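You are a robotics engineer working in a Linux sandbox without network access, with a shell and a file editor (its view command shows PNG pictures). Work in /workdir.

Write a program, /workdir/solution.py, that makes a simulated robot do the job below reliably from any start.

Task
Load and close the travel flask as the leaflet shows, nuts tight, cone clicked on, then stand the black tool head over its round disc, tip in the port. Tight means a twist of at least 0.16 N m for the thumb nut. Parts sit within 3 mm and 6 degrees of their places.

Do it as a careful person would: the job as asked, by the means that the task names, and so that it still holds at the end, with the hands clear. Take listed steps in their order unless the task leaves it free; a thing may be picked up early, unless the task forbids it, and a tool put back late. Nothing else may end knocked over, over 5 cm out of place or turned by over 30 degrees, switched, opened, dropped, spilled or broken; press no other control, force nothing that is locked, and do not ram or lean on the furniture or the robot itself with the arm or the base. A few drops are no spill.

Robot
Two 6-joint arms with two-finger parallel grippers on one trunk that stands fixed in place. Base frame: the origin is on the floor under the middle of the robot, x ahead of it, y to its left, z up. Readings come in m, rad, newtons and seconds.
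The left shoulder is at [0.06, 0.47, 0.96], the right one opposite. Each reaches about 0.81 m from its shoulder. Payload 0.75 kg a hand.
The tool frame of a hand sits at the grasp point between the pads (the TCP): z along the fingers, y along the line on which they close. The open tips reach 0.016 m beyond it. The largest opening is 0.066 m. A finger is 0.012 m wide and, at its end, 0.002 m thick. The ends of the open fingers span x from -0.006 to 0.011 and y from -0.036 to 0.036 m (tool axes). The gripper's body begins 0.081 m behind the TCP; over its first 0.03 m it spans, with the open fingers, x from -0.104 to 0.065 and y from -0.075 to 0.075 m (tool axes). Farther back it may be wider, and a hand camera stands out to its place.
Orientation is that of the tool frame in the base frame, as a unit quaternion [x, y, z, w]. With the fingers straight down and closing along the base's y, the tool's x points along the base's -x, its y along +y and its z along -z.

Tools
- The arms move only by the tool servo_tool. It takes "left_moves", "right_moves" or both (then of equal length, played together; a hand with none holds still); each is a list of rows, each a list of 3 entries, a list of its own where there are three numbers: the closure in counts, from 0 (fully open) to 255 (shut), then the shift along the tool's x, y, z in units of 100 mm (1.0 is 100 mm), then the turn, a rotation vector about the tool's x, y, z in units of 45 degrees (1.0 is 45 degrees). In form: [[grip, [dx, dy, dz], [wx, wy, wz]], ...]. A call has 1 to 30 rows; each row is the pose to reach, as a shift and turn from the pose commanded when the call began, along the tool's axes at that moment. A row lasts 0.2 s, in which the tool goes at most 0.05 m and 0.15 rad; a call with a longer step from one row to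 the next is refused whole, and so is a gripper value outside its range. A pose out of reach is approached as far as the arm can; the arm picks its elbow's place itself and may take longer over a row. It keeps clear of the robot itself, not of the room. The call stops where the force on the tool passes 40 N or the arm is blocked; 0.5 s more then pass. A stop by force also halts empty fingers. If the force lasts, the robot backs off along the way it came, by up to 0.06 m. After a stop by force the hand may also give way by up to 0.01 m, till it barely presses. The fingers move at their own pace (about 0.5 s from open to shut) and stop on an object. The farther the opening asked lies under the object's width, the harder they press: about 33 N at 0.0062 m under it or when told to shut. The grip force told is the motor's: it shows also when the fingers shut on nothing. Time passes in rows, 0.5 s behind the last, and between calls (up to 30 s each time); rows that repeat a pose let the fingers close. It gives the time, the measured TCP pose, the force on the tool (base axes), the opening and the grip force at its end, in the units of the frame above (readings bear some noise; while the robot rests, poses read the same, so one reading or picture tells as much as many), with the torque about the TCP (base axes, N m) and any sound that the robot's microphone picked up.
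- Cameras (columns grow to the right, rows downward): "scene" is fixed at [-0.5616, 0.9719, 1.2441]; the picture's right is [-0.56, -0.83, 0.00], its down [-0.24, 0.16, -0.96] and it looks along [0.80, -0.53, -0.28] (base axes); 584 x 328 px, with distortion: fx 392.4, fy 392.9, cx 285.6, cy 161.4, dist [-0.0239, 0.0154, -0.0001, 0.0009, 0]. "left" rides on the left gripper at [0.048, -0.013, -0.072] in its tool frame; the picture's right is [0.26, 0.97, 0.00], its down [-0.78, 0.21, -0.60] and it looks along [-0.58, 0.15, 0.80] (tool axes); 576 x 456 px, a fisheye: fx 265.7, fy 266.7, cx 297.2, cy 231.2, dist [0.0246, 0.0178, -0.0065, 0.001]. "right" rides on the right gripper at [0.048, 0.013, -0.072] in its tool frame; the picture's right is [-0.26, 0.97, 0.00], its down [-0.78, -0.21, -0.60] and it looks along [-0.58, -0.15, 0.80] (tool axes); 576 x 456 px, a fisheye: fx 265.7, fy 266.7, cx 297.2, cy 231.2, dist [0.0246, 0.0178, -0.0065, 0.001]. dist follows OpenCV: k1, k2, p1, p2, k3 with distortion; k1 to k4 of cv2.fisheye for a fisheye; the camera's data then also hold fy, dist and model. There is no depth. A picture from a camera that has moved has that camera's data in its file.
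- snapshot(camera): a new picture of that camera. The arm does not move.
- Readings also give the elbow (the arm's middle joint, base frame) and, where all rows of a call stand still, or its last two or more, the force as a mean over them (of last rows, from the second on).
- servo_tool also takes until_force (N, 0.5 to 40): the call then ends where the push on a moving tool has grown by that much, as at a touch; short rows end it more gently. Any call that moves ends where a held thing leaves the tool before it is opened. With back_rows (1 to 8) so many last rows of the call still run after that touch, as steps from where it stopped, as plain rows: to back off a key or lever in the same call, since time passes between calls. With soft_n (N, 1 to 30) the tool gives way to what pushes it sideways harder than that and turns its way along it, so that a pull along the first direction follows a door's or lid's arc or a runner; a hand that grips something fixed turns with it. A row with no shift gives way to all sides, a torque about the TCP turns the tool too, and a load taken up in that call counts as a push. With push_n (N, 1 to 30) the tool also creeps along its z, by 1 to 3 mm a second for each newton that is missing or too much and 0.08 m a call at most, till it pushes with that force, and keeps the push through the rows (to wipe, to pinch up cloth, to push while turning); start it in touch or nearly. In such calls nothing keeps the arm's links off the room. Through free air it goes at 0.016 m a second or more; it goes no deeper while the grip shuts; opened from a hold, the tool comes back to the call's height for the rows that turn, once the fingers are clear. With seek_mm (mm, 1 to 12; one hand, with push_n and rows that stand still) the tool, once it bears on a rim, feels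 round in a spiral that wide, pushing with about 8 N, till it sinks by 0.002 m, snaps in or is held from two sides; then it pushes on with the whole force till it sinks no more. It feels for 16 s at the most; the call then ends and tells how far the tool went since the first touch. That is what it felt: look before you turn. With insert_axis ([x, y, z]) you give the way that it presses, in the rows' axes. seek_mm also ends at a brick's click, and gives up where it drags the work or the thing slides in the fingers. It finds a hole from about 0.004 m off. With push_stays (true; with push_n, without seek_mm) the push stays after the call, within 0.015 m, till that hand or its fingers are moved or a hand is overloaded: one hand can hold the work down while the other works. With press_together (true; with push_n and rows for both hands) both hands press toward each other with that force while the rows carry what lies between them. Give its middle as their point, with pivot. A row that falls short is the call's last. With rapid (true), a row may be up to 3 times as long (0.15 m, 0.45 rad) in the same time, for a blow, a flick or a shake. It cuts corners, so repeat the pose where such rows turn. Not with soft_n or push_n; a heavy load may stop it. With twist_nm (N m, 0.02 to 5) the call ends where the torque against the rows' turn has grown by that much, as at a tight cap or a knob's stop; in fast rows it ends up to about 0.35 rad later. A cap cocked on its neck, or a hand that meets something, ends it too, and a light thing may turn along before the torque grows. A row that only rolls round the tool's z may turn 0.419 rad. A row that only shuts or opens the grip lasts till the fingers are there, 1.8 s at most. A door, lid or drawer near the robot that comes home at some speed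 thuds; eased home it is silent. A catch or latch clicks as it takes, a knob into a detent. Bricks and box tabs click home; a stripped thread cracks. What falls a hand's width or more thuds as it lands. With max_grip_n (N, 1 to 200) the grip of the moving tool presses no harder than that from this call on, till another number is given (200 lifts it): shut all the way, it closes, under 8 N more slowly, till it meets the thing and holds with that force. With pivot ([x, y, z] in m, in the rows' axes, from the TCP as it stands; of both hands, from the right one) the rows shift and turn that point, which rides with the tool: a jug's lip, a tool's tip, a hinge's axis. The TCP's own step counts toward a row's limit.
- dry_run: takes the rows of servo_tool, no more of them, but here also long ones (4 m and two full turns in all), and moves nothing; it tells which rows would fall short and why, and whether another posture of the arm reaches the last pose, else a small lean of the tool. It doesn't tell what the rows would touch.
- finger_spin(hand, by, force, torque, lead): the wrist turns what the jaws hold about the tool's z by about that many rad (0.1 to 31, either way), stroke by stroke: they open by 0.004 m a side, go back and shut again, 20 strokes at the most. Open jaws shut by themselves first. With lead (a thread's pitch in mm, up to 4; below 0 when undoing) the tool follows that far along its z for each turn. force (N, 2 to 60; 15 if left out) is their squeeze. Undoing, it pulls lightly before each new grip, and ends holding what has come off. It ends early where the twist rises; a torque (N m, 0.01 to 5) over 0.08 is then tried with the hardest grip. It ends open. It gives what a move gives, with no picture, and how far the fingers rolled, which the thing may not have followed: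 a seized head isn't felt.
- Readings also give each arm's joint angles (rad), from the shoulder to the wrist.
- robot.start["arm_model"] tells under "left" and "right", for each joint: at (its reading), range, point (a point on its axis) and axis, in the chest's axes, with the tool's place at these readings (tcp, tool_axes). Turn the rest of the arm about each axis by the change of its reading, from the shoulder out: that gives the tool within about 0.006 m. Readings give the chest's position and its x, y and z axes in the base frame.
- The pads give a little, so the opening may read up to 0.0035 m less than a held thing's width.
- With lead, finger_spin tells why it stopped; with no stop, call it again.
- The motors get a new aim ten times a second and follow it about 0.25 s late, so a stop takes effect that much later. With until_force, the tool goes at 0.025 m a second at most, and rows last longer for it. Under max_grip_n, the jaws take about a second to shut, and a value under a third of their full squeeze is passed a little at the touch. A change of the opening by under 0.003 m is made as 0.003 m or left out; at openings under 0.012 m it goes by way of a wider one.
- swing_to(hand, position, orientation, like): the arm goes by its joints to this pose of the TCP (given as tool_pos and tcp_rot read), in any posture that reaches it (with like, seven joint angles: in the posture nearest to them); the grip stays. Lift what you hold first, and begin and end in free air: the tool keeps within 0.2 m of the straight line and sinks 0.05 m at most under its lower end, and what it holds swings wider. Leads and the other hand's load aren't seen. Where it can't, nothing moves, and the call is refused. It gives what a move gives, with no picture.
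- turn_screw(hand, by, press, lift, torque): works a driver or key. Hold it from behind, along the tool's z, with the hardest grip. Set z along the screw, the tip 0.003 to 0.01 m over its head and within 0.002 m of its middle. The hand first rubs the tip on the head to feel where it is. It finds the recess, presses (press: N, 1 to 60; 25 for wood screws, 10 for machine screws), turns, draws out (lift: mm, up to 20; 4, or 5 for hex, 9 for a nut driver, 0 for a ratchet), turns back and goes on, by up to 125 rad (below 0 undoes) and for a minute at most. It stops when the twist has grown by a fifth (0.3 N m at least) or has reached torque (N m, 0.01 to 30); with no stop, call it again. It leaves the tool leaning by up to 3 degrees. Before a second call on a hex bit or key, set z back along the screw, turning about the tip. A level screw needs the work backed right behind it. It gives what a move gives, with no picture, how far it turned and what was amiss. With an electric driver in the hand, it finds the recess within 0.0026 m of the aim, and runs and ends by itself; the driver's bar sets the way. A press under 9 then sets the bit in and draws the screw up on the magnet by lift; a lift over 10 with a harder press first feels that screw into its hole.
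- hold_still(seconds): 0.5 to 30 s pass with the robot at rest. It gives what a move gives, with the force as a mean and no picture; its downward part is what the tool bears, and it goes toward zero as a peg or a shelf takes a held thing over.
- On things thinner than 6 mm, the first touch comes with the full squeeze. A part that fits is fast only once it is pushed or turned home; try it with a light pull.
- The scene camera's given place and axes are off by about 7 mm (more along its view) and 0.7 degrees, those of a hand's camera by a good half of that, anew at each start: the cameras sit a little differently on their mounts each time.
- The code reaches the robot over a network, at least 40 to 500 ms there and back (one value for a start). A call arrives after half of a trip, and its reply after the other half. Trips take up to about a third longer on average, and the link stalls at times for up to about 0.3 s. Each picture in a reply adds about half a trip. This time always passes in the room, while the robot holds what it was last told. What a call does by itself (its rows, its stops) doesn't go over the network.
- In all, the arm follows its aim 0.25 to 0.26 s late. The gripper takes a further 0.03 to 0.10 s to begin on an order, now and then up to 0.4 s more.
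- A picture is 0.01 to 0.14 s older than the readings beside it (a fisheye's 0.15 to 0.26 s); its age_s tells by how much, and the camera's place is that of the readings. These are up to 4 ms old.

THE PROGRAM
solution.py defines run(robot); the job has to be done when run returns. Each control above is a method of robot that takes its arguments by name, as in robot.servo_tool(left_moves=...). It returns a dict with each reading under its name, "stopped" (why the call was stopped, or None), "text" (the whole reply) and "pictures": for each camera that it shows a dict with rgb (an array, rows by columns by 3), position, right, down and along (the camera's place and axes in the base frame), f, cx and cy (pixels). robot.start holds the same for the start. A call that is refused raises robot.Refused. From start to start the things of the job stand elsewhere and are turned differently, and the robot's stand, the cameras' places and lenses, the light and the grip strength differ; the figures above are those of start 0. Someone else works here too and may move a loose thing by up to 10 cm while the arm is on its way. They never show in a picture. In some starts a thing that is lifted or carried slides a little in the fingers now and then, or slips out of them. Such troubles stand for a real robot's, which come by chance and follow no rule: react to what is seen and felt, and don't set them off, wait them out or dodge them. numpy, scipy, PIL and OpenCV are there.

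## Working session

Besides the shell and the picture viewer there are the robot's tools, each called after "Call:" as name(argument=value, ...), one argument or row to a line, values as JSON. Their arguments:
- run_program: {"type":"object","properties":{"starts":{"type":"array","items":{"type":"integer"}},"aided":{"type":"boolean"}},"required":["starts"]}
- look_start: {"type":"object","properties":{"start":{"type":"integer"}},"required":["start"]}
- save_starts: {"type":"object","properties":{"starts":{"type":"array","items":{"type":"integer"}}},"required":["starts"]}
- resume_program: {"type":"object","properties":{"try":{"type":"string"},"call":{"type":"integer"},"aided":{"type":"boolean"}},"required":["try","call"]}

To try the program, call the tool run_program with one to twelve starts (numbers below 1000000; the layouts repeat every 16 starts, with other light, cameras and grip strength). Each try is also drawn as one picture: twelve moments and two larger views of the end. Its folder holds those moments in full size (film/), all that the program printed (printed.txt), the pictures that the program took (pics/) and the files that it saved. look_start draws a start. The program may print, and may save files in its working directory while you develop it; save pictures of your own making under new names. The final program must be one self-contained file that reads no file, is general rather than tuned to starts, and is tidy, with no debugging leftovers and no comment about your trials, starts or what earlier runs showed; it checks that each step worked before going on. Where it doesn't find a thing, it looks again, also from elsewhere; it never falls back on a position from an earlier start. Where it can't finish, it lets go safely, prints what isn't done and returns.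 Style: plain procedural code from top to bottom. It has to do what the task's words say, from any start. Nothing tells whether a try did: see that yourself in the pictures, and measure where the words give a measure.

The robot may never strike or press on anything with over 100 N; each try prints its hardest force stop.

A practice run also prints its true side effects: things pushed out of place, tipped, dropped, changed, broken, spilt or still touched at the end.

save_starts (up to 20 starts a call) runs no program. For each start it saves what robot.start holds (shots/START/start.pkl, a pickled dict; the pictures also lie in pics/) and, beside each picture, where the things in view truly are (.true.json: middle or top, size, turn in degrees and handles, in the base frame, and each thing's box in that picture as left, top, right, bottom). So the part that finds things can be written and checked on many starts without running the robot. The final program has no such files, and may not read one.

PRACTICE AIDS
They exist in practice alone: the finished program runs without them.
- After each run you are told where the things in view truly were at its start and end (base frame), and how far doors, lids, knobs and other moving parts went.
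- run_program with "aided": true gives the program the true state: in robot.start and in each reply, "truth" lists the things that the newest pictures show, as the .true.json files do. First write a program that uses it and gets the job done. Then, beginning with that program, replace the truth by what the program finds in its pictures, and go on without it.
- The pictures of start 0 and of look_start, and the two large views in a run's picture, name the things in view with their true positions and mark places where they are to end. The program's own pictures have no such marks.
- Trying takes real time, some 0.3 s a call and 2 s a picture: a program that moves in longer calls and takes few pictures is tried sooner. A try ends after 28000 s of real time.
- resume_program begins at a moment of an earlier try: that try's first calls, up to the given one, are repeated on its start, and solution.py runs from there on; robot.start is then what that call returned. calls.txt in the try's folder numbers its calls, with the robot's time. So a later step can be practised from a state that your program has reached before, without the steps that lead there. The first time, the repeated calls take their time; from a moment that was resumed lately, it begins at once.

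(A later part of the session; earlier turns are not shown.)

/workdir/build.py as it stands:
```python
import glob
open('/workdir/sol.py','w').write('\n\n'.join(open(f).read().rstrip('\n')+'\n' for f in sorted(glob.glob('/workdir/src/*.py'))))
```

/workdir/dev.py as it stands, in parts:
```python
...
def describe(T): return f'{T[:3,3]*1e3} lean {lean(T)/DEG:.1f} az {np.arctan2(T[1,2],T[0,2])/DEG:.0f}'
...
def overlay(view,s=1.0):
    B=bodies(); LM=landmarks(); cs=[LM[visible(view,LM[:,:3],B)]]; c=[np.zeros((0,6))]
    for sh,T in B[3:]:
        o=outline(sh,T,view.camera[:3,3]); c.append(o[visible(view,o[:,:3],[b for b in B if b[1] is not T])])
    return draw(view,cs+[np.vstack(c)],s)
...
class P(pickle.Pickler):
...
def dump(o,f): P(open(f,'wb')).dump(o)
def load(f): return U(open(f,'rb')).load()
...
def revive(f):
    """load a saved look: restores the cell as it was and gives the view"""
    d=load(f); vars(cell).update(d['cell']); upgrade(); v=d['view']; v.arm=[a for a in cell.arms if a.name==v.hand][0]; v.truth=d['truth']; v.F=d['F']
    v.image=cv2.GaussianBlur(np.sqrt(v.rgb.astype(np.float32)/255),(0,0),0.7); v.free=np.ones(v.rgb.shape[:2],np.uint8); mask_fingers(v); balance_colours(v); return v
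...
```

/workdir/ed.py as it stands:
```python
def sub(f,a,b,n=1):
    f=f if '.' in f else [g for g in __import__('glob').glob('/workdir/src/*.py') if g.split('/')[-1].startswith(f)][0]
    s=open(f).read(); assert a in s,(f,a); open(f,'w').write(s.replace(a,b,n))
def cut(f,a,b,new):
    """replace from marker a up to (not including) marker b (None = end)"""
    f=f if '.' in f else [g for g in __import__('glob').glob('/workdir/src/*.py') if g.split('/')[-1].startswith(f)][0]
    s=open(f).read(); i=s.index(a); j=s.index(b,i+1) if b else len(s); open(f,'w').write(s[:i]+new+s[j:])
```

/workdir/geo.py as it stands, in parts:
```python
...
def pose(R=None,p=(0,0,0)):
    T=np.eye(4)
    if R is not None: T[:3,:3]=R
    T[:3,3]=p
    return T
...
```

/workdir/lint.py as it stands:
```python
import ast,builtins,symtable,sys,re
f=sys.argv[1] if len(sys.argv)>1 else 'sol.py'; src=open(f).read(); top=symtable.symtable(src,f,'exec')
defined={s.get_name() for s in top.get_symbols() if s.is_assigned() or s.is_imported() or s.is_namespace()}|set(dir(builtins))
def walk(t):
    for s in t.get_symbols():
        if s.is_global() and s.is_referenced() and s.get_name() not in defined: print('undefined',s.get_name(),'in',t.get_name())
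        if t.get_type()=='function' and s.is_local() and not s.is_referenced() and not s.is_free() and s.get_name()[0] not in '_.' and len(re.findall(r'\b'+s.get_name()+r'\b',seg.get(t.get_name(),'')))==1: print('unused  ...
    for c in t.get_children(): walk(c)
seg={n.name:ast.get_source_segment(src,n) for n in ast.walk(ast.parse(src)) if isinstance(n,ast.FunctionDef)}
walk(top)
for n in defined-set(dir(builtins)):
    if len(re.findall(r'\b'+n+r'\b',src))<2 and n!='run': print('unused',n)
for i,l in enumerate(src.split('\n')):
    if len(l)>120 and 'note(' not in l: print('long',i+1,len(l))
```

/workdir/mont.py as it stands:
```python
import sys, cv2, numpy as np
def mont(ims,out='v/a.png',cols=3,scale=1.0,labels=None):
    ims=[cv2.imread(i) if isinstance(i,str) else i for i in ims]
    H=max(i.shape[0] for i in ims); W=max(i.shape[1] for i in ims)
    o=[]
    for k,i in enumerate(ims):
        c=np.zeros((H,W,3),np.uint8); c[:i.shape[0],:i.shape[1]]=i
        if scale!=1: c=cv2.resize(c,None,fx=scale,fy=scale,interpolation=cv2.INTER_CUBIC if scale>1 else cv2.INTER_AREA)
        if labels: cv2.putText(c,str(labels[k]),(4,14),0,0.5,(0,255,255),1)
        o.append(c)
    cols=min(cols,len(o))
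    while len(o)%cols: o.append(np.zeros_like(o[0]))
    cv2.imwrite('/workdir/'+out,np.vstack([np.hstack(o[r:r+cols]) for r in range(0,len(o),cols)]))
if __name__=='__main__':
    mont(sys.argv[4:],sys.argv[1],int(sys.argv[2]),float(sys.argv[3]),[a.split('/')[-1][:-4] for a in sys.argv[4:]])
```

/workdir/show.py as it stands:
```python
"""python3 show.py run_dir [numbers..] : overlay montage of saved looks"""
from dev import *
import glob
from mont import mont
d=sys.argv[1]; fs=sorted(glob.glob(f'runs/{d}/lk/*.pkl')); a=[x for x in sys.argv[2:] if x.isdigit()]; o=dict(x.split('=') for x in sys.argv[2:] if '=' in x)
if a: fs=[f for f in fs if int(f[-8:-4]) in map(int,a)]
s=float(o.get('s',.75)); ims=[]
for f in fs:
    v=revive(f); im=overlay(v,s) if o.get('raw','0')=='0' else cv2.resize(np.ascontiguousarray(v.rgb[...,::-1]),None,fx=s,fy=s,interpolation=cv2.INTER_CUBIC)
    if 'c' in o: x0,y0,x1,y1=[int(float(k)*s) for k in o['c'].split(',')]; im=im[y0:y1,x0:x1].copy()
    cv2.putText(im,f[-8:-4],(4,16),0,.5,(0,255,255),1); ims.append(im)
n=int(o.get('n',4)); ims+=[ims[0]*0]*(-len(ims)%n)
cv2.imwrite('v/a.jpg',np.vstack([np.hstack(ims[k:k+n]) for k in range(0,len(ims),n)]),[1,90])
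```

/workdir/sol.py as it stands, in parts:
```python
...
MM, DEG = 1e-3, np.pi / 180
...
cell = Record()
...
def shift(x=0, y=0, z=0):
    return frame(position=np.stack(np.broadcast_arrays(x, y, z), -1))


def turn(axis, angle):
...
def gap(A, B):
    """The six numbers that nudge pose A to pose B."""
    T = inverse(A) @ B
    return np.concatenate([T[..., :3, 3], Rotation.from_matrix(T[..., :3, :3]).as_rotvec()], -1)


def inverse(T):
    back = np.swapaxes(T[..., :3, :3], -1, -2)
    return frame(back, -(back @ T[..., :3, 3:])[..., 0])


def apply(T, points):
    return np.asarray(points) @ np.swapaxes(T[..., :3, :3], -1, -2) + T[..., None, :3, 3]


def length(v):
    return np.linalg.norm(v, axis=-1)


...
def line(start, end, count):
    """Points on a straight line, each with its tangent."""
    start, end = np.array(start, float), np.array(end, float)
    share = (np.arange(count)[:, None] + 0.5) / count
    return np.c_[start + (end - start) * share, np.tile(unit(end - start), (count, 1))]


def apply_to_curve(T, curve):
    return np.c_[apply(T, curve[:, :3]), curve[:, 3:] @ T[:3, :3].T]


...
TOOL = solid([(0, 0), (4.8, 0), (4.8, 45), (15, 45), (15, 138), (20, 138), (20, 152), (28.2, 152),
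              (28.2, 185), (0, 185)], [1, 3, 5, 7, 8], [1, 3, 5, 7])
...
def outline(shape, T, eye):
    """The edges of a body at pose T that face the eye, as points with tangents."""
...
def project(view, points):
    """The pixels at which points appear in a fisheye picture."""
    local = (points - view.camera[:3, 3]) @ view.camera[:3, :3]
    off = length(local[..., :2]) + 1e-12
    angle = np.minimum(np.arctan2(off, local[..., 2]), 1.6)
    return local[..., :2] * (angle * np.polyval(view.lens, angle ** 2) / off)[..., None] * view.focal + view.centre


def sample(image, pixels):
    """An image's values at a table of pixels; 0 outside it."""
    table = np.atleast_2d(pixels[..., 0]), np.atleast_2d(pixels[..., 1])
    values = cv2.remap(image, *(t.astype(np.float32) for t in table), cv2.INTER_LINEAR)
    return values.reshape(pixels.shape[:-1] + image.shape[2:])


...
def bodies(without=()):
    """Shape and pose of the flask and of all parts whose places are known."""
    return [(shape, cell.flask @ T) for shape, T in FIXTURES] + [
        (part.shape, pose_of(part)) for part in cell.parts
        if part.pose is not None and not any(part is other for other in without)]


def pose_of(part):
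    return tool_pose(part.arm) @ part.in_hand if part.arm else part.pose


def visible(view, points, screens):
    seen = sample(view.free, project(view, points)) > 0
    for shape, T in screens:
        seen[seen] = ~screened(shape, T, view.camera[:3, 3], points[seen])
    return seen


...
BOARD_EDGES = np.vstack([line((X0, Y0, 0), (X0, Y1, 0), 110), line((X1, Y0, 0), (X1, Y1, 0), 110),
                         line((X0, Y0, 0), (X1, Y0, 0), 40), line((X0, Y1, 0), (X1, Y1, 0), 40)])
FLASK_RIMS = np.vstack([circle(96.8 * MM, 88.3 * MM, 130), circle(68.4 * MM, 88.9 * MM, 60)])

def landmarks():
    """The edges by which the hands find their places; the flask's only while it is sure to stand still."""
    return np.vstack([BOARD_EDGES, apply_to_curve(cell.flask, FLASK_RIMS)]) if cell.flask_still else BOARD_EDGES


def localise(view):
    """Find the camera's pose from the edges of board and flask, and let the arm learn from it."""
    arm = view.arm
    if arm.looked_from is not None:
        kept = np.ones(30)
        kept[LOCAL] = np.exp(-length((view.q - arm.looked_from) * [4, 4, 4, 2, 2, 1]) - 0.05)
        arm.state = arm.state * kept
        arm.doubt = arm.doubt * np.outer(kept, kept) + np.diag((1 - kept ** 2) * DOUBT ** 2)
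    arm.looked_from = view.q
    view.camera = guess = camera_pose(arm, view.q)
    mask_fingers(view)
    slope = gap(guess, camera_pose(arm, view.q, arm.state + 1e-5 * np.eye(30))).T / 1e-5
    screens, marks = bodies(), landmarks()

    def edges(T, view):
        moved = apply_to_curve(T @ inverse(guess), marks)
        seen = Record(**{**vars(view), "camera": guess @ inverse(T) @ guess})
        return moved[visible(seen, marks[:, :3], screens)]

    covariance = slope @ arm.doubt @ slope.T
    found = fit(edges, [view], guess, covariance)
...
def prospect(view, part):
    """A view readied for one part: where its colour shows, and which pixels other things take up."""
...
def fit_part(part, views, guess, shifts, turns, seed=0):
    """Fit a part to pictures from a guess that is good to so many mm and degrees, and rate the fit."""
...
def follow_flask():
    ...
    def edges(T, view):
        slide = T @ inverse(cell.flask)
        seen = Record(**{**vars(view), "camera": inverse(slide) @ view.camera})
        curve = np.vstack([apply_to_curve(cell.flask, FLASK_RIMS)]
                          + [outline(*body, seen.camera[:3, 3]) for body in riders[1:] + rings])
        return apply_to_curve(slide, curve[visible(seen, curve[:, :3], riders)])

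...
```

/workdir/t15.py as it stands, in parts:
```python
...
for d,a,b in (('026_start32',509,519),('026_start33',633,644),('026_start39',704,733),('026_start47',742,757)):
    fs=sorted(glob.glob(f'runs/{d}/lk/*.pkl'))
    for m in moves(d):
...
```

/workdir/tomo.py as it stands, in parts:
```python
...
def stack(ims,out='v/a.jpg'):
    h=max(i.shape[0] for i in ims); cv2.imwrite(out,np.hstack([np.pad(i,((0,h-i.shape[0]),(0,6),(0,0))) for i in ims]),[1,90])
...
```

```bash
cd /workdir && export OMP_NUM_THREADS=1
cat runs/027_start50/log.txt | cut -c1-200 | head -20; ls runs/027_start50/pics runs/027_start50/lk | head -60 | tr '\n' ' '; W=140 ./S 027_start52 | grep -v "^[0-9]* plan.*True"
```

```text
[0 0s] == checkpoint 0 find the flask
[13 22s]   look: weak localisation 0.51
[23 39s]   look: weak localisation 0.5
[33 57s]   look: weak localisation 0.42
[43 76s]   look: weak localisation 0.47
[43 76s] FAILED find the parts Trouble("the left hand's camera does not find the board") ['survey', 'calibrate']
[44 80s] END calls 44 clock 80.4 cpu 4 real 102 MB 164
runs/027_start50/lk: 0013.pkl 0023.pkl 0033.pkl 0043.pkl  runs/027_start50/pics: 000_left.json 000_left.png 000_right.json 000_right.png 000_scene.json 000_scene.png 009_left.json 009_left.png 013_left.json 013_left.png 017_left.json 017_left.png 022_left.json 022_left.png 026_left.json 026_left.png 030_left.json 030_left.png 035_left.json 035_left.png 039_left.json 039_left.png 043_left.json 043_left.png 048_left.json 048_left.png 052_left.json 052_left.png 056_left.json 056_left.png ## runs/027_start52
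0 == find the flask
37 search tool head []
40 search tool head [178.9 -276.9 2.3] lean 82.1 az 87 sup 0.51 col 0.75 n 195
40 search cone []
43 search cone [-88.1 -143.8 -0.4] lean 2.6 az -80 sup 0.70 col 0.80 n 103
43 == find the parts
43 plan teal puck 1 False cost 3.03 to [-34.6 -230.1 0. ] 0 lean 5
96 == load the teal puck
96 plan purple puck 1 False cost 2.92 to [-34.6 -230.1 0. ] 0 lean 1
130 SLID purple puck [-36.4 -246.1 30.8] lean 1.4 az -141 sup 0.79 col 0.67 n 59 chg [-0.3 -0.3 1.4 -1.3 0.1 -0. ]
148 == load the purple puck
148 plan orange puck 1 False cost 2.96 to [-34.6 -230.1 0. ] 0 lean 1
172 search orange puck [-4.8 -289.5 -0.7] lean 0.8 az -96 sup 0.68 col 0.77 n 124
172 plan orange puck 1 False cost 2.95 to [-34.6 -230.1 0. ] 0 lean 1
224 == load the orange puck
236 route lid lack 5.6 vias 4
255 == lay the lid on
255 plan first nut 1 False cost 5.58 to [-49.6 -185.1 0. ] 0 lean 4
294 SLID first nut [-1.2 83.7 127.6] lean 1.4 az -54 sup 0.61 col 0.46 n 48 chg [0.6 0.6 -2.2 0.5 0.5 -0. ]
305 stroke first nut left 320 lean 0
386 == tighten the first nut
418 stroke second nut left 115 lean 16
542 == tighten the second nut
542 plan disc 1 False cost 2.69 to [10.4 -215.1 0. ] 0 lean 17
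593 == lay the disc in
624 ! servo_tool None | heard: snap
627 == click the cone on
640 drag tool head 0.645 -38 to [121.2 -207.9 18.1]
641 ! servo_tool None | right hand out of reach, approached as far as the arm can: row 11 (row 11: joint 6 at its end (1 is at the shoulder)
642 ! servo_tool None | right hand out of reach, approached as far as the arm can: row 4 (row 4: joint 6 at its end (1 is at the shoulder); 
644 ! servo_tool None | right hand out of reach, approached as far as the arm can: row 3 (row 3: joint 6 at its end (1 is at the shoulder); 
644 plan tool head 1 False cost 4.80 to [-5. -153.2 9.5] 83 lean 31
649 search tool head [132.9 -254.2 -6.3] lean 77.7 az 66 sup 0.54 col 0.71 n 115
662 drag tool head 0.647 -15 to [121.9 -204.6 20.2]
666 plan tool head 1 False cost 4.72 to [-5. -153.2 9.4] 83 lean 34
683 ! servo_tool None | right hand out of reach, approached as far as the arm can: row 7 (row 7: joint 6 at its end (1 is at the shoulder); 
730 ! servo_tool None | the right tool went since the first touch: [0.0001, -0.0007, -0.0006]
730 sought tool head [-1.5 0.7 43.6 -0.3 0.7 -0.9]
735 ! servo_tool None | the right tool went since the first touch: [0.0006, 0.0005, -0.0008]
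735 sought tool head [-2.3 0.8 40.7 0.2 0.9 -0. ]
746 ! servo_tool None | the right tool went since the first touch: [-0.0008, -0.0012, -0.0006]
746 sought tool head [3. -0.4 40.7 -0.1 -1.4 0.6]
804 search tool head [0.3 6. 83.2] lean 0.9 az -129 sup 0.59 col 0.72 n 175
810 route lack 12.8 vias 3
853 == stand the tool head in the port
853 ALL DONE
853 route lack 10.3 vias 4
```

```bash
cd /workdir && export OMP_NUM_THREADS=1 && grep -h "^\[641\|^\[683" runs/027_start52/log.txt | cut -c1-420; ./R 027_start52 628 855 165 | grep -v "force tool" | cut -c1-165 | head -120; python3 show.py 027_start50 s=0.6 n=4
```

```text
[641 1656s]   ! servo_tool None | right hand out of reach, approached as far as the arm can: row 11 (row 11: joint 6 at its end (1 is at the shoulder); short by 0.009 m and 0.07 rad)
[683 1762s]   ! servo_tool None | right hand out of reach, approached as far as the arm can: row 7 (row 7: joint 6 at its end (1 is at the shoulder); short by 0.002 m and 0.087 rad)
[683 1762s] risen tool head 53 of 30
633 refit tool head [184.7 -275.8 2.4] lean 83.4 az 88 sup 0.58 col 0.83 n 87 chg [5.7 -0.6 1.4 -1.4 -0.6 0.] | t-e [1.8 0. 3.9] tilt 83
636 refit tool head [184.7 -275.3 2.6] lean 83.3 az 88 sup 0.57 col 0.68 n 81 chg [0. -0.1 0.5 0.1 -0.1 -0.] | t-e [1.9 -0.5 3.6] tilt 83
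639 grip tool head [3.1 -0.2 0.4 -0.2 0.3 0.2]
640 drag tool head 0.645 -38 to [121.2 -207.9 18.1]
641 ! servo_tool None | right hand out of reach, approached as far as the arm can: row 11 (row 11: joint 6 at its end (1 is at the shoulder); short by 0.009 m and 0.
642 ! servo_tool None | right hand out of reach, approached as far as the arm can: row 4 (row 4: joint 6 at its end (1 is at the shoulder); short by 0.004 m and 0.01
644 ! servo_tool None | right hand out of reach, approached as far as the arm can: row 3 (row 3: joint 6 at its end (1 is at the shoulder); short by 0.011 m and 0.01
644 plan tool head 1 last False cost 4.80 to [-5. -153.2 9.5] 83 lean 31
649 refit tool head [37.2 -307.1 8.] lean 81.8 az 51 sup 0.13 col 0.09 n 240 chg [-1.3 2. 1.8 1.4 -0.3 0.] | t-e [72.7 60.4 -4.1] tilt 83
649 search tool head [132.9 -254.2 -6.3] lean 77.7 az 66 sup 0.54 col 0.71 n 115
653 refit tool head [128.2 -257.4 0.5] lean 81.3 az 65 sup 0.56 col 0.46 n 106 chg [-5.7 -5.9 -3.3 -2.9 2.2 0.] | t-e [0.7 -1.3 2.4] tilt 83
656 refit tool head [128.2 -257.6 2.] lean 83.2 az 65 sup 0.59 col 0.45 n 104 chg [-0.4 -1.4 0. -1.8 0.7 -0.] | t-e [0.5 -1.4 4.1] tilt 83
659 refit tool head [127.2 -258.3 0.4] lean 81.4 az 64 sup 0.55 col 0.39 n 99 chg [-0. 1.6 -1.2 1.7 -0.5 -0.] | t-e [1.4 -0.2 2.8] tilt 83
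661 grip tool head [1.2 0.1 -1.8 -0.1 0.3 -0.]
662 drag tool head 0.647 -15 to [121.9 -204.6 20.2]
666 plan tool head 1 last False cost 4.72 to [-5. -153.2 9.4] 83 lean 34
672 refit tool head [36.7 -303.6 12.3] lean 86.7 az 50 sup 0.49 col 0.61 n 237 chg [-1.9 -3.5 1.5 -4.9 1.9 -0.] | t-e [0.5 0.2 3.3] tilt 87
675 refit tool head [37.2 -304.4 11.1] lean 86.3 az 50 sup 0.50 col 0.51 n 211 chg [1.3 0.7 -0.4 0.2 -0.5 0.] | t-e [0.5 0.6 4.] tilt 87
678 grip tool head [1.8 -0.9 -1.9 -0.2 0.8 -0.4]
683 ! servo_tool None | right hand out of reach, approached as far as the arm can: row 7 (row 7: joint 6 at its end (1 is at the shoulder); short by 0.002 m and 0.08
683 risen tool head 53 of 30
685 in hand tool head [62.2 -315.5 58.5] lean 83.7 az 60 sup 0.61 col 0.73 n 161 chg [-12.4 1.9 0.9 0.7 5.7 0.] | t-e [-1.2 -0.1 3.4] tilt 84
690 in hand tool head [-7.4 -154.9 36.1] lean 82.6 az -90 sup 0.53 col 0.85 n 162 chg [-0.5 -0.4 0. -0. 0.1 -0.] | t-e [-3.1 0.6 4.] tilt 83
692 sunk tool head [-1.2 -0. 1.2 0. 0.3 -0.]
694 plan tool head 1 last True cost 2.78 to [-2.4 1.9 84.8] 0 lean 11
697 refit tool head [-6.5 -151.9 8.3] lean 82.2 az -91 sup 0.54 col 0.81 n 214 chg [0.3 1.5 -2.6 -1.3 0.5 0.] | t-e [-3.4 -1.5 3.2] tilt 83
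700 refit tool head [-6.4 -152.6 7.8] lean 82.0 az -91 sup 0.55 col 0.84 n 180 chg [-0.6 -0.1 0.6 -0. 0.2 -0.] | t-e [-3.5 -0.8 3.4] tilt 83
701 grip tool head [0.7 0. 0.7 -0. 0.2 -0.1]
703 risen tool head 30 of 30
705 in hand tool head [-7.4 -152.7 39.6] lean 82.4 az -91 sup 0.58 col 0.82 n 137 chg [0.9 -0. 0.4 0.1 -0.3 0.] | t-e [-4.1 -0.6 2.1] tilt 83
709 in hand tool head [1.8 2.3 151.4] lean 0.5 az -121 sup 0.56 col 0.86 n 139 chg [-1.1 -0.2 -0.7 -0.1 0.4 0.] | t-e [1.7 -5.5 0.1] tilt 1
712 in hand tool head [-0.1 0.9 129.6] lean 0.4 az -41 sup 0.54 col 0.86 n 139 chg [-0.2 -0.2 0.1 -0.2 0.2 -0.] | t-e [1.7 -5.5 -0.1] tilt 1
712 hover tool head [2.3 -1.]
715 in hand tool head [-1. 1.3 133.7] lean 0.5 az 176 sup 0.56 col 0.87 n 139 chg [-0.1 -0. 0. 0. -0. 0.] | t-e [1.7 -5.4 -0.2] tilt 2
715 hover tool head [1.4 -0.6]
718 in hand tool head [-1.7 1.7 129.9] lean 0.4 az 122 sup 0.57 col 0.87 n 139 chg [0.2 0.1 -0. 0.1 -0.1 0.] | t-e [2. -5.2 -0.4] tilt 2
718 hover tool head [0.7 -0.2]
719 sunk tool head [-4.2 1.2 44.4 0.3 1.2 -0.3]
722 in hand tool head [-3.2 -1.5 133.6] lean 2.4 az 93 sup 0.52 col 0.86 n 148 chg [4.5 0.6 -0.3 0.5 -2.4 -0.] | t-e [2.4 -5.5 -0.1] tilt 3
722 hover tool head [-0.8 -3.4]
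725 in hand tool head [-3.9 2.4 129.8] lean 0.5 az 14 sup 0.56 col 0.86 n 147 chg [-0.1 -0. 0. -0. 0.1 0.] | t-e [2.1 -5.6 -0.3] tilt 1
725 hover tool head [-1.5 0.5]
728 in hand tool head [-2.9 1.5 130.5] lean 0.3 az 66 sup 0.53 col 0.86 n 148 chg [0.2 0. -0.1 0. -0.1 -0.] | t-e [2.6 -6. -1.] tilt 1
728 hover tool head [-0.5 -0.4]
729 sunk tool head [-2.6 0.2 44.2 -0.3 1. -0.5]
730 ! servo_tool None | the right tool went since the first touch: [0.0001, -0.0007, -0.0006]
730 sought tool head [-1.5 0.7 43.6 -0.3 0.7 -0.9]
733 in hand tool head [-2.5 2.5 126.3] lean 1.0 az 52 sup 0.61 col 0.63 n 149 chg [2.3 -1.1 -2. -0.6 -1.2 0.] | t-e [1.5 -5.9 2.2] tilt 2
733 hover tool head [-0.1 0.6]
734 sunk tool head [-1.7 -0.4 41.6 -0.1 1. 0.4]
735 ! servo_tool None | the right tool went since the first touch: [0.0006, 0.0005, -0.0008]
735 sought tool head [-2.3 0.8 40.7 0.2 0.9 -0.]
738 in hand tool head [-2.8 -1.4 126.4] lean 1.4 az 88 sup 0.59 col 0.62 n 145 chg [0.9 -0.3 0.7 -0.1 -0.5 0.] | t-e [1.7 -5.8 3.1] tilt 2
738 hover tool head [-0.4 -3.3]
741 in hand tool head [-2.8 -0.9 126.4] lean 0.9 az 67 sup 0.62 col 0.64 n 146 chg [0.1 -0.1 0.1 -0.1 -0. 0.] | t-e [2.3 -5.3 3.1] tilt 2
741 hover tool head [-0.4 -2.8]
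744 in hand tool head [-2.6 -1.2 126.4] lean 0.9 az 85 sup 0.63 col 0.63 n 148 chg [0.1 0. 0. 0. -0.1 -0.] | t-e [1.5 -5.3 3.1] tilt 2
744 hover tool head [-0.2 -3.1]
745 sunk tool head [-3.8 0.5 41.4 -0.1 1.2 0.8]
746 ! servo_tool None | the right tool went since the first touch: [-0.0008, -0.0012, -0.0006]
746 sought tool head [3. -0.4 40.7 -0.1 -1.4 0.6]
752 in hand tool head [-8.2 -158.4 37.3] lean 83.1 az -89 sup 0.57 col 0.86 n 137 chg [1.4 1.2 4.6 0.6 -0.4 -0.] | t-e [-4. -0.7 2.6] tilt 84
754 sunk tool head [-1.2 1.3 2.1 0.3 0.5 -0.3]
761 flask [-1.7 1.2 -0.3 0. -0.1 0.4] sup 0.73 n 381
761 plan tool head 1 last True cost 2.80 to [-2.6 1.5 84.8] 0 lean 11
765 refit tool head [-5.1 -154.2 9.7] lean 83.0 az -89 sup 0.51 col 0.86 n 213 chg [1.4 -1.3 -1.1 1.1 -0.5 -0.] | t-e [-4.2 -1. 3.] tilt 83
768 refit tool head [-5. -154.6 7.8] lean 82.0 az -89 sup 0.54 col 0.84 n 179 chg [-2. -0.2 0.2 -0.2 1. -0.] | t-e [-4.1 -0.8 3.4] tilt 83
771 grip tool head [1.4 0.2 0.6 -0.2 0. -0.]
773 risen tool head 30 of 30
775 in hand tool head [-5.6 -153.7 41.9] lean 83.4 az -88 sup 0.54 col 0.82 n 141 chg [2.9 -0.2 0.5 -0. -1.2 -0.] | t-e [-3.9 -1.4 2.6] tilt 84
779 in hand tool head [0.3 3.2 154.3] lean 0.3 az -75 sup 0.56 col 0.85 n 143 chg [-0.3 -0.1 -0.7 -0. -0. 0.] | t-e [1.6 -5.7 -0.8] tilt 1
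782 in hand tool head [-1.2 1.1 130.6] lean 0.1 az -143 sup 0.56 col 0.83 n 143 chg [-0.6 0. 0.1 0.1 0.1 -0.] | t-e [1.3 -6. -0.1] tilt 1
782 hover tool head [1.4 -0.4]
785 in hand tool head [-2.7 2.1 137.2] lean 0.3 az -158 sup 0.54 col 0.86 n 142 chg [0.6 -0.1 -0. -0.1 -0. 0.] | t-e [2.2 -5.9 -0.7] tilt 1
785 hover tool head [-0.1 0.6]
787 sunk tool head [-4.1 1. 44.6 0.2 1.5 -0.3]
790 in hand tool head [-1.5 -1.5 132.8] lean 1.9 az 105 sup 0.51 col 0.84 n 150 chg [2.7 0.9 -0.2 0.6 -1.5 -0.] | t-e [2.3 -6.4 -0.2] tilt 2
790 hover tool head [1.1 -3.]
793 in hand tool head [-3.7 0.7 129.9] lean 0.2 az 51 sup 0.52 col 0.85 n 149 chg [0.1 0. 0. -0. -0. 0.] | t-e [2.4 -6. -0.4] tilt 1
793 hover tool head [-1.1 -0.8]
796 in hand tool head [-3.7 2.4 130.2] lean 0.0 az -32 sup 0.50 col 0.85 n 148 chg [-0.4 -0.2 0.1 -0.1 0.2 0.] | t-e [1.6 -6.3 -0.7] tilt 1
796 hover tool head [-1.1 0.9]
800 sunk tool head [-0.3 0.5 -0. -0.2 0.1 -0.3]
804 refit tool head [0.1 5.4 83.3] lean 0.8 az -133 sup 0.57 col 0.72 n 175 chg [-4.3 0.7 -1.5 0.5 0.6 0.3] | t-e [0.7 -7.5 1.2] tilt 0
804 search tool head [0.3 6. 83.2] lean 0.9 az -129 sup 0.59 col 0.72 n 175
804 plan tool head 0 last True cost 3.51 to [-2.6 1.5 84.8] 0 lean 61
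810 refit tool head [-3.6 -1.1 84.2] lean 1.1 az 57 sup 0.72 col 0.53 n 138 chg [8. -1.2 1.1 -0.6 -1.9 -0.] | t-e [2.6 -3.3 0.3] tilt 0
810 plan tool head 0 last True cost 3.49 to [-2.6 1.5 84.8] 0 lean 61
810 route lack 12.8 vias 3
814 refit tool head [0.6 2.6 84.1] lean 1.1 az -142 sup 0.64 col 0.68 n 143 chg [-4.9 2.6 -0. 0.8 1.9 0.] | t-e [0.8 -4.5 0.4] tilt 0
817 refit tool head [0.6 2.4 84.6] lean 1.2 az -142 sup 0.60 col 0.74 n 122 chg [0.2 0.1 0.5 0. 0. -0.] | t-e [0.8 -4.3 -0.1] tilt 0
818 grip tool head [-1. -0.3 -0.7 -0.3 0. 0.5]
820 risen tool head 30 of 30
822 in hand tool head [-1.9 0.8 115.2] lean 0.3 az -175 sup 0.67 col 0.77 n 86 chg [2.1 0.4 0.5 0.2 -0.6 -0.] | t-e [2.4 -3.7 -0.7] tilt 0
825 in hand tool head [-3.2 1. 152.4] lean 0.3 az -123 sup 0.72 col 0.80 n 92 chg [-0.5 -0. -0.3 -0. 0.2 -0.] | t-e [2.4 -3.7 -0.9] tilt 0
828 in hand tool head [-6. 0.5 129.9] lean 1.0 az 2 sup 0.69 col 0.81 n 89 chg [0.3 0. 0. 0. -0.1 0.] | t-e [2.4 -3.6 -0.4] tilt 1
828 hover tool head [-3.4 -1.]
831 in hand tool head [-3.7 0.5 130.4] lean 0.3 az -17 sup 0.68 col 0.81 n 91 chg [0. -0. 0. -0. -0. 0.] | t-e [2.3 -3.4 -0.9] tilt 1
831 hover tool head [-1.1 -1.]
834 in hand tool head [-3. 2.3 131.2] lean 0.4 az -52 sup 0.69 col 0.80 n 91 chg [-0.1 -0. 0. 0. 0. 0.] | t-e [2.7 -3.9 -0.7] tilt 1
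834 hover tool head [-0.4 0.8]
835 sunk tool head [-0.1 -1.5 44.6 0.4 -0.2 -0.1]
838 in hand tool head [-3.9 -0.3 130.7] lean 1.0 az 45 sup 0.66 col 0.81 n 90 chg [1.7 0.2 0.1 0.1 -0.9 0.] | t-e [2.8 -2.9 -0.2] tilt 1
838 hover tool head [-1.3 -1.8]
841 in hand tool head [-3.5 3.2 129.2] lean 0.7 az -51 sup 0.68 col 0.81 n 90 chg [0. -0. -0.1 -0. -0. 0.] | t-e [2.7 -3.4 -0.7] tilt 1
841 hover tool head [-0.8 1.7]
844 in hand tool head [-2.5 1.7 132.9] lean 0.1 az 175 sup 0.70 col 0.81 n 90 chg [-0.2 0.1 -0. 0. 0.1 -0.] | t-e [2.7 -3.7 -0.4] tilt 1
844 hover tool head [0.1 0.1]
849 sunk tool head [0.6 0.1 -0. -0.1 0.2 -0.1]
853 refit tool head [-0.4 3. 84.5] lean 1.1 az -140 sup 0.60 col 0.71 n 143 chg [-3.2 0.7 -0.3 0.3 0.9 0.1] | t-e [1.8 -3.9 0.] tilt 0
853 == checkpoint 853 stand the tool head in the port
853 ALL DONE
853 route lack 10.3 vias 4
855 END calls 855 clock 2153.8 cpu 99 real 3233 MB 286
```

View /workdir/v/a.jpg

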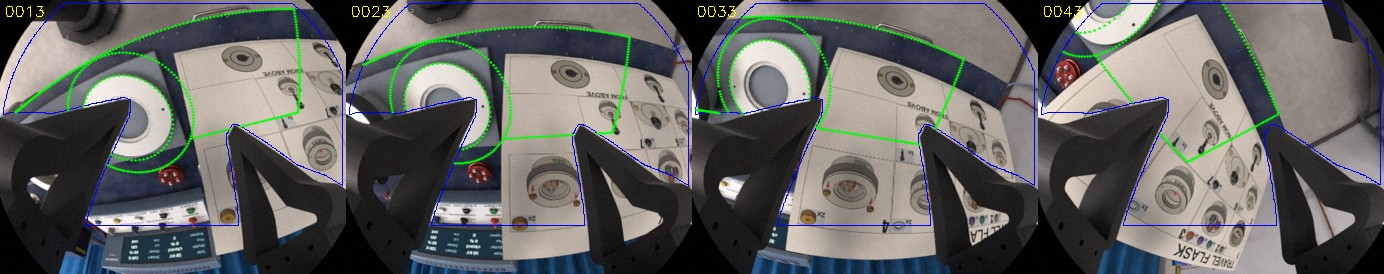

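```bash
cd /workdir && export OMP_NUM_THREADS=1 && python3 show.py 027_start52 700 718 804 s=1.6 n=3 c=130,0,450,380 && cp v/a.jpg v/b.jpg && python3 show.py 027_start52 700 718 804 s=1.6 n=3 c=130,0,450,380 raw=1 && python3 -c "
import cv2,numpy as np
a=cv2.imread('v/a.jpg');a=(255*(a/255.)**.6).astype('uint8');cv2.imwrite('v/a.jpg',np.vstack([cv2.imread('v/b.jpg'),a]))"
```

```text
(no output)
```

View /workdir/v/a.jpg

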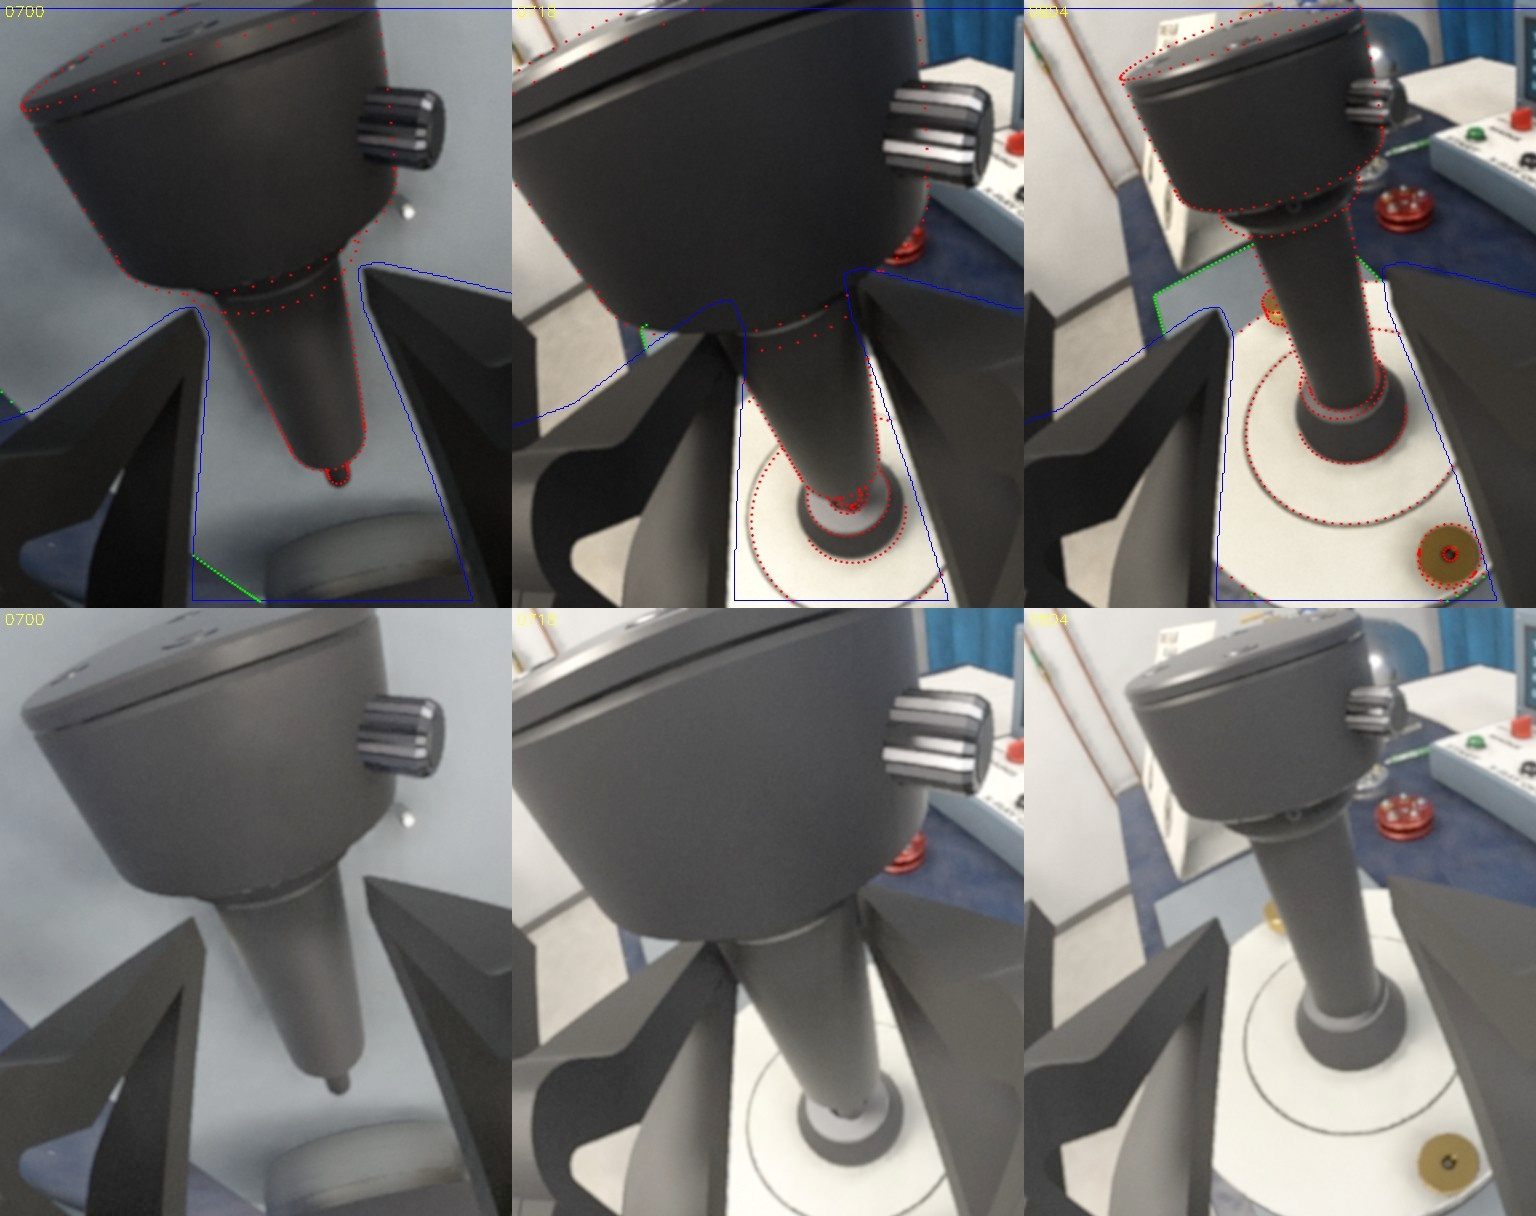

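```bash
cd /workdir && export OMP_NUM_THREADS=1 && cat > t17.py <<'E'
from dev import *
import glob
V=[]
for d in sorted(glob.glob('runs/02[67]_start*')):
    for f in sorted(glob.glob(d+'/lk/*.pkl')):
        dd=load(f); c=dd['cell']; tool=c['parts'][5]; v=dd['view']
        if tool.arm or not v.localised or v.support<.6 or 'tool head' not in dd['truth']: continue
        t=dd['truth']['tool head'][0]
        if length(np.array(t['centre'])-dd['F']-[.19,-.184,.017])>.002: continue
        if length(v.camera[:3,3]-[.188,-.18,.01])>.3: continue
        v=revive(f); tool=cell.parts[5]; T=shift(.188,-.276,.002)@turn(Z,89*DEG)@turn(Y,83*DEG); tool.pose=T
        p=prospect(v,tool); vis=visible(p,apply(T,TOOL.skin),p.others).mean()
        if vis>.75:
            for k in ('hsv','glare','rgb','arm'): delattr(p,k)
            p.f=f; V.append(p)
    if len(V)>90: break
print(len(V)); tool=Record(shape=TOOL)
found=fit_part(tool,V[::2],T,2,(1,1,.1)); print(describe(found.pose),found.support); T=found.pose
pickle.dump(T,open('toolT.pkl','wb'))
r,z=np.meshgrid(np.arange(0,40,.2)*MM,np.arange(-8,195,.2)*MM,indexing='ij'); acc=np.zeros(r.shape+(2,)); n=np.zeros(r.shape+(2,))
for v in V:
    e=apply(inverse(T),[v.camera[:3,3]])[0]; g=v.image.mean(-1)
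    for k,s in enumerate((-1,1)):
        a=np.arctan2(e[1],e[0])+s*np.arccos(np.clip(r/length(e[:2]),0,1)); P=np.stack([r*np.cos(a),r*np.sin(a),z],-1); px=project(v,apply(T,P.reshape(-1,3))).reshape(r.shape+(2,))
        w=sample(v.open,px)*np.exp(-((z-e[2])/length(e[:2])/.25)**2)/length(e[:2])**2
        im=sample(v.image,px); G=np.hypot(length(np.gradient(im,axis=0)),length(np.gradient(im,axis=1)))
        acc[...,0]+=w*G/(G+.004); n[...,0]+=w; acc[...,1]+=w*sample(v.like,px); n[...,1]+=w
ims=[]
for k in (0,1):
    m=acc[...,k]/(n[...,k]+1e-9); m=(255*np.clip((m-m.min())/(np.percentile(m,99.9)-m.min()),0,1)).astype('uint8'); m=cv2.resize(cv2.cvtColor(m,cv2.COLOR_GRAY2BGR),None,fx=1.5,fy=1.5)
    if k==1 or 1: cv2.polylines(m,[np.round(np.c_[(TOOL.profile[:,1]/MM+8)*7.5,TOOL.profile[:,0]/MM*7.5]).astype('int32')],False,(0,0,255),1)
    for zz in range(0,190,10): cv2.putText(m,str(zz),(int((zz+8)*7.5),295),0,.4,(0,255,0)); cv2.line(m,(int((zz+8)*7.5),280),(int((zz+8)*7.5),300),(0,255,0))
    ims.append(m)
cv2.imwrite('v/a.jpg',np.vstack(ims))
m=acc[...,0]/(n[...,0]+1e-9)
print([(zz,round(r[3:,0][m[3:,int((zz+8)*5)-5:int((zz+8)*5)+5].mean(1).argmax()]*1e3,1)) for zz in (5,15,30,40,50,60,80,100,120,130,136,140,144,148,155,160,170,178,183)])
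E
python3 t17.py | sed 's/np.float64//g'
```

```text
52
[ 187.8 -275.5    0.7] lean 82.8 az 89 0.50121961926556
[(5, (2.8)), (15, (3.0)), (30, (2.6)), (40, (3.2)), (50, (6.8)), (60, (6.0)), (80, (6.2)), (100, (4.8)), (120, (4.0)), (130, (3.4)), (136, (3.6)), (140, (1.2)), (144, (20.4)), (148, (20.6)), (155, (27.4)), (160, (34.0)), (170, (29.0)), (178, (29.0)), (183, (26.8))]
```

View /workdir/v/a.jpg

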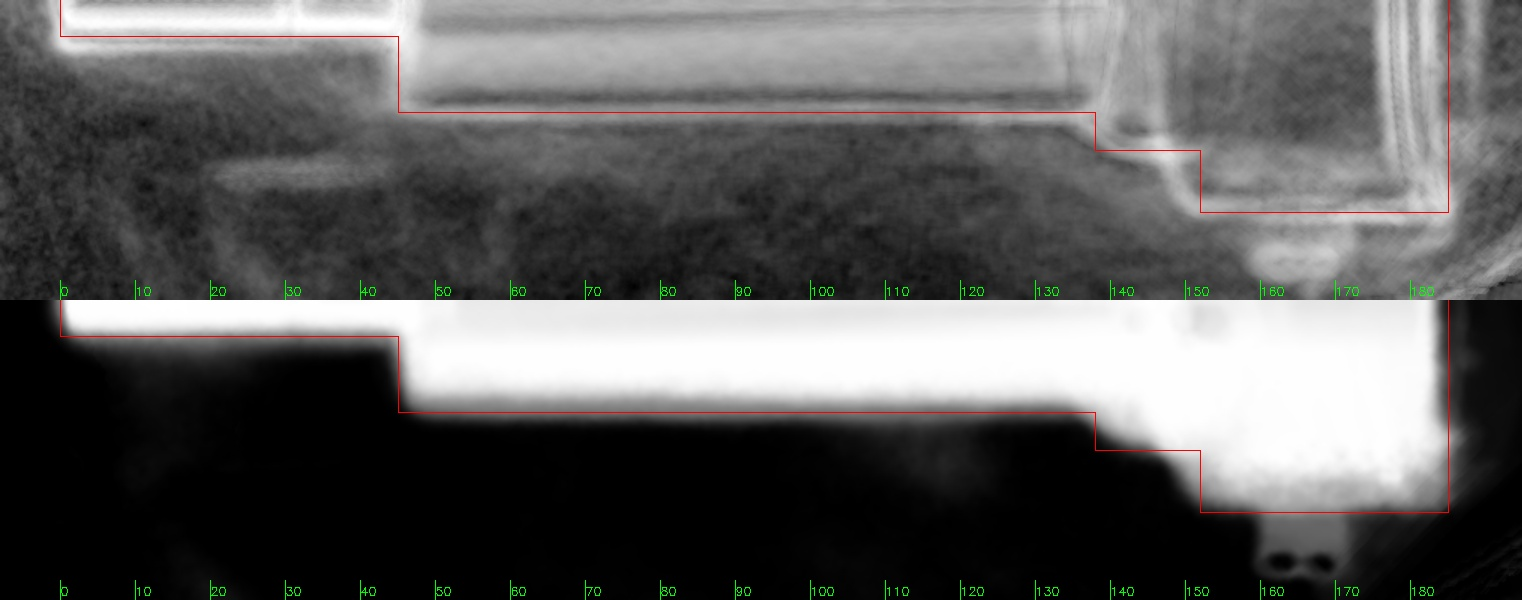

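```bash
cd /workdir && export OMP_NUM_THREADS=1 && cat > p4.py <<'E'
from ed import *
cut('d','def landmarks','def localise','''def flask_edges(eye):
    """The edges of the flask and of the parts seated on it that face the eye."""
    riders = bodies([part for part in cell.parts if not part.seated])[1:]
    return np.vstack([apply_to_curve(cell.flask, FLASK_RIMS)] + [outline(*body, eye) for body in riders])


def landmarks(eye):
    """The edges by which the hands find their places; the flask's only while it is sure to stand still."""
    return np.vstack([BOARD_EDGES, flask_edges(eye)]) if cell.flask_still else BOARD_EDGES


''')
sub('d','screens, marks = bodies(), landmarks()','screens, marks = bodies(), landmarks(guess[:3, 3])')
sub('h','''        curve = np.vstack([apply_to_curve(cell.flask, FLASK_RIMS)]
                          + [outline(*body, seen.camera[:3, 3]) for body in riders[1:] + rings])
''','''        curve = np.vstack([flask_edges(seen.camera[:3, 3])] + [outline(*ring, seen.camera[:3, 3]) for ring in rings])
''')
sub('dev.py','LM=landmarks()','LM=landmarks(view.camera[:3,3])')
E
python3 p4.py; python3 build.py; cat > t18.py <<'E'
# bundle fit of the tool's profile
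from dev import *
import glob,sol
np.set_printoptions(precision=2)
T0=pickle.load(open('toolT.pkl','rb')); V=[]
for d in sorted(glob.glob('runs/02[67]_start*')):
    k=0
    for f in sorted(glob.glob(d+'/lk/*.pkl')):
        dd=load(f); c=dd['cell']; tool=c['parts'][5]; v=dd['view']
        if tool.pose is None or 'tool head' not in dd['truth']: continue
        t=dd['truth']['tool head'][0]; ctr=np.array(t['centre'])-dd['F']
        if tool.arm: kind='hand'
        elif length(ctr-[.19,-.184,.017])<.002 and v.localised and v.support>.55 and length(v.camera[:3,3]-[.188,-.18,.01])<.25: kind='lying'
        elif abs(ctr[2]-.177)<.002 and t['tilt']<1: kind='seated'
        else: continue
        k+=1
        if kind=='hand' and k%3: continue
        v=revive(f); tool=cell.parts[5]
        if kind=='seated':
            tool.pose=shift(*cell.parts[6].pose[:2,3],.085); localise(v)
        if kind=='lying': tool.pose=T0
        p=prospect(v,tool); P=pose_of(tool)
        if visible(p,apply(P,TOOL.skin),p.others).mean()<.4: continue
        if kind=='hand':
            fo=fit_part(tool,[p],P,2,(3,3,.1)); P=fo.pose
            if fo.support<.5: continue
        for a in ('hsv','glare','rgb','arm'): delattr(p,a)
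        p.f,p.kind,p.P0,p.P=f,kind,P,P; V.append(p)
print({k:sum(v.kind==k for v in V) for k in('hand','lying','seated')})
pickle.dump([{**vars(v),'others':[({**vars(s),'grips':None},T) for s,T in v.others if length(T[:3,3]-v.P[:3,3])<.0]} for v in V],open('toolV.pkl','wb'))
for kind in('lying','seated'):
    E=np.array([gap(v.P0,fit_part(Record(shape=TOOL),[v],v.P0,3,(2,2,.1)).pose) for v in V if v.kind==kind]); 
    R=np.array([(lambda e:np.arctan2(e[1],e[0]))(apply(inverse(v.P0),[v.camera[:3,3]])[0]) for v in V if v.kind==kind])
    print(kind,'tip error toward camera',np.round((E[:,0]*np.cos(R)+E[:,1]*np.sin(R))*1e3,1).tolist()[:30],'z',E[:,2].mean()*1e3)
E
python3 t18.py; ls -la toolV.pkl
```

```text
{'hand': 46, 'lying': 16, 'seated': 13}
lying tip error toward camera [-2.3, -2.0, -1.5, -1.4, -1.6, -1.1, 2.5, -0.1, -9.3, -2.4, -3.4, -1.5, -1.9, -1.3, 2.2, -2.2] z 0.3460767226533476
seated tip error toward camera [-2.5, -4.8, -1.9, -2.7, -1.0, -1.9, -1.8, -2.4, -1.6, 0.5, -2.0, -4.0, -4.2] z -0.1365647981375756
-rw-r--r-- 1 agent agent 355191355 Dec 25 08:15 toolV.pkl
```

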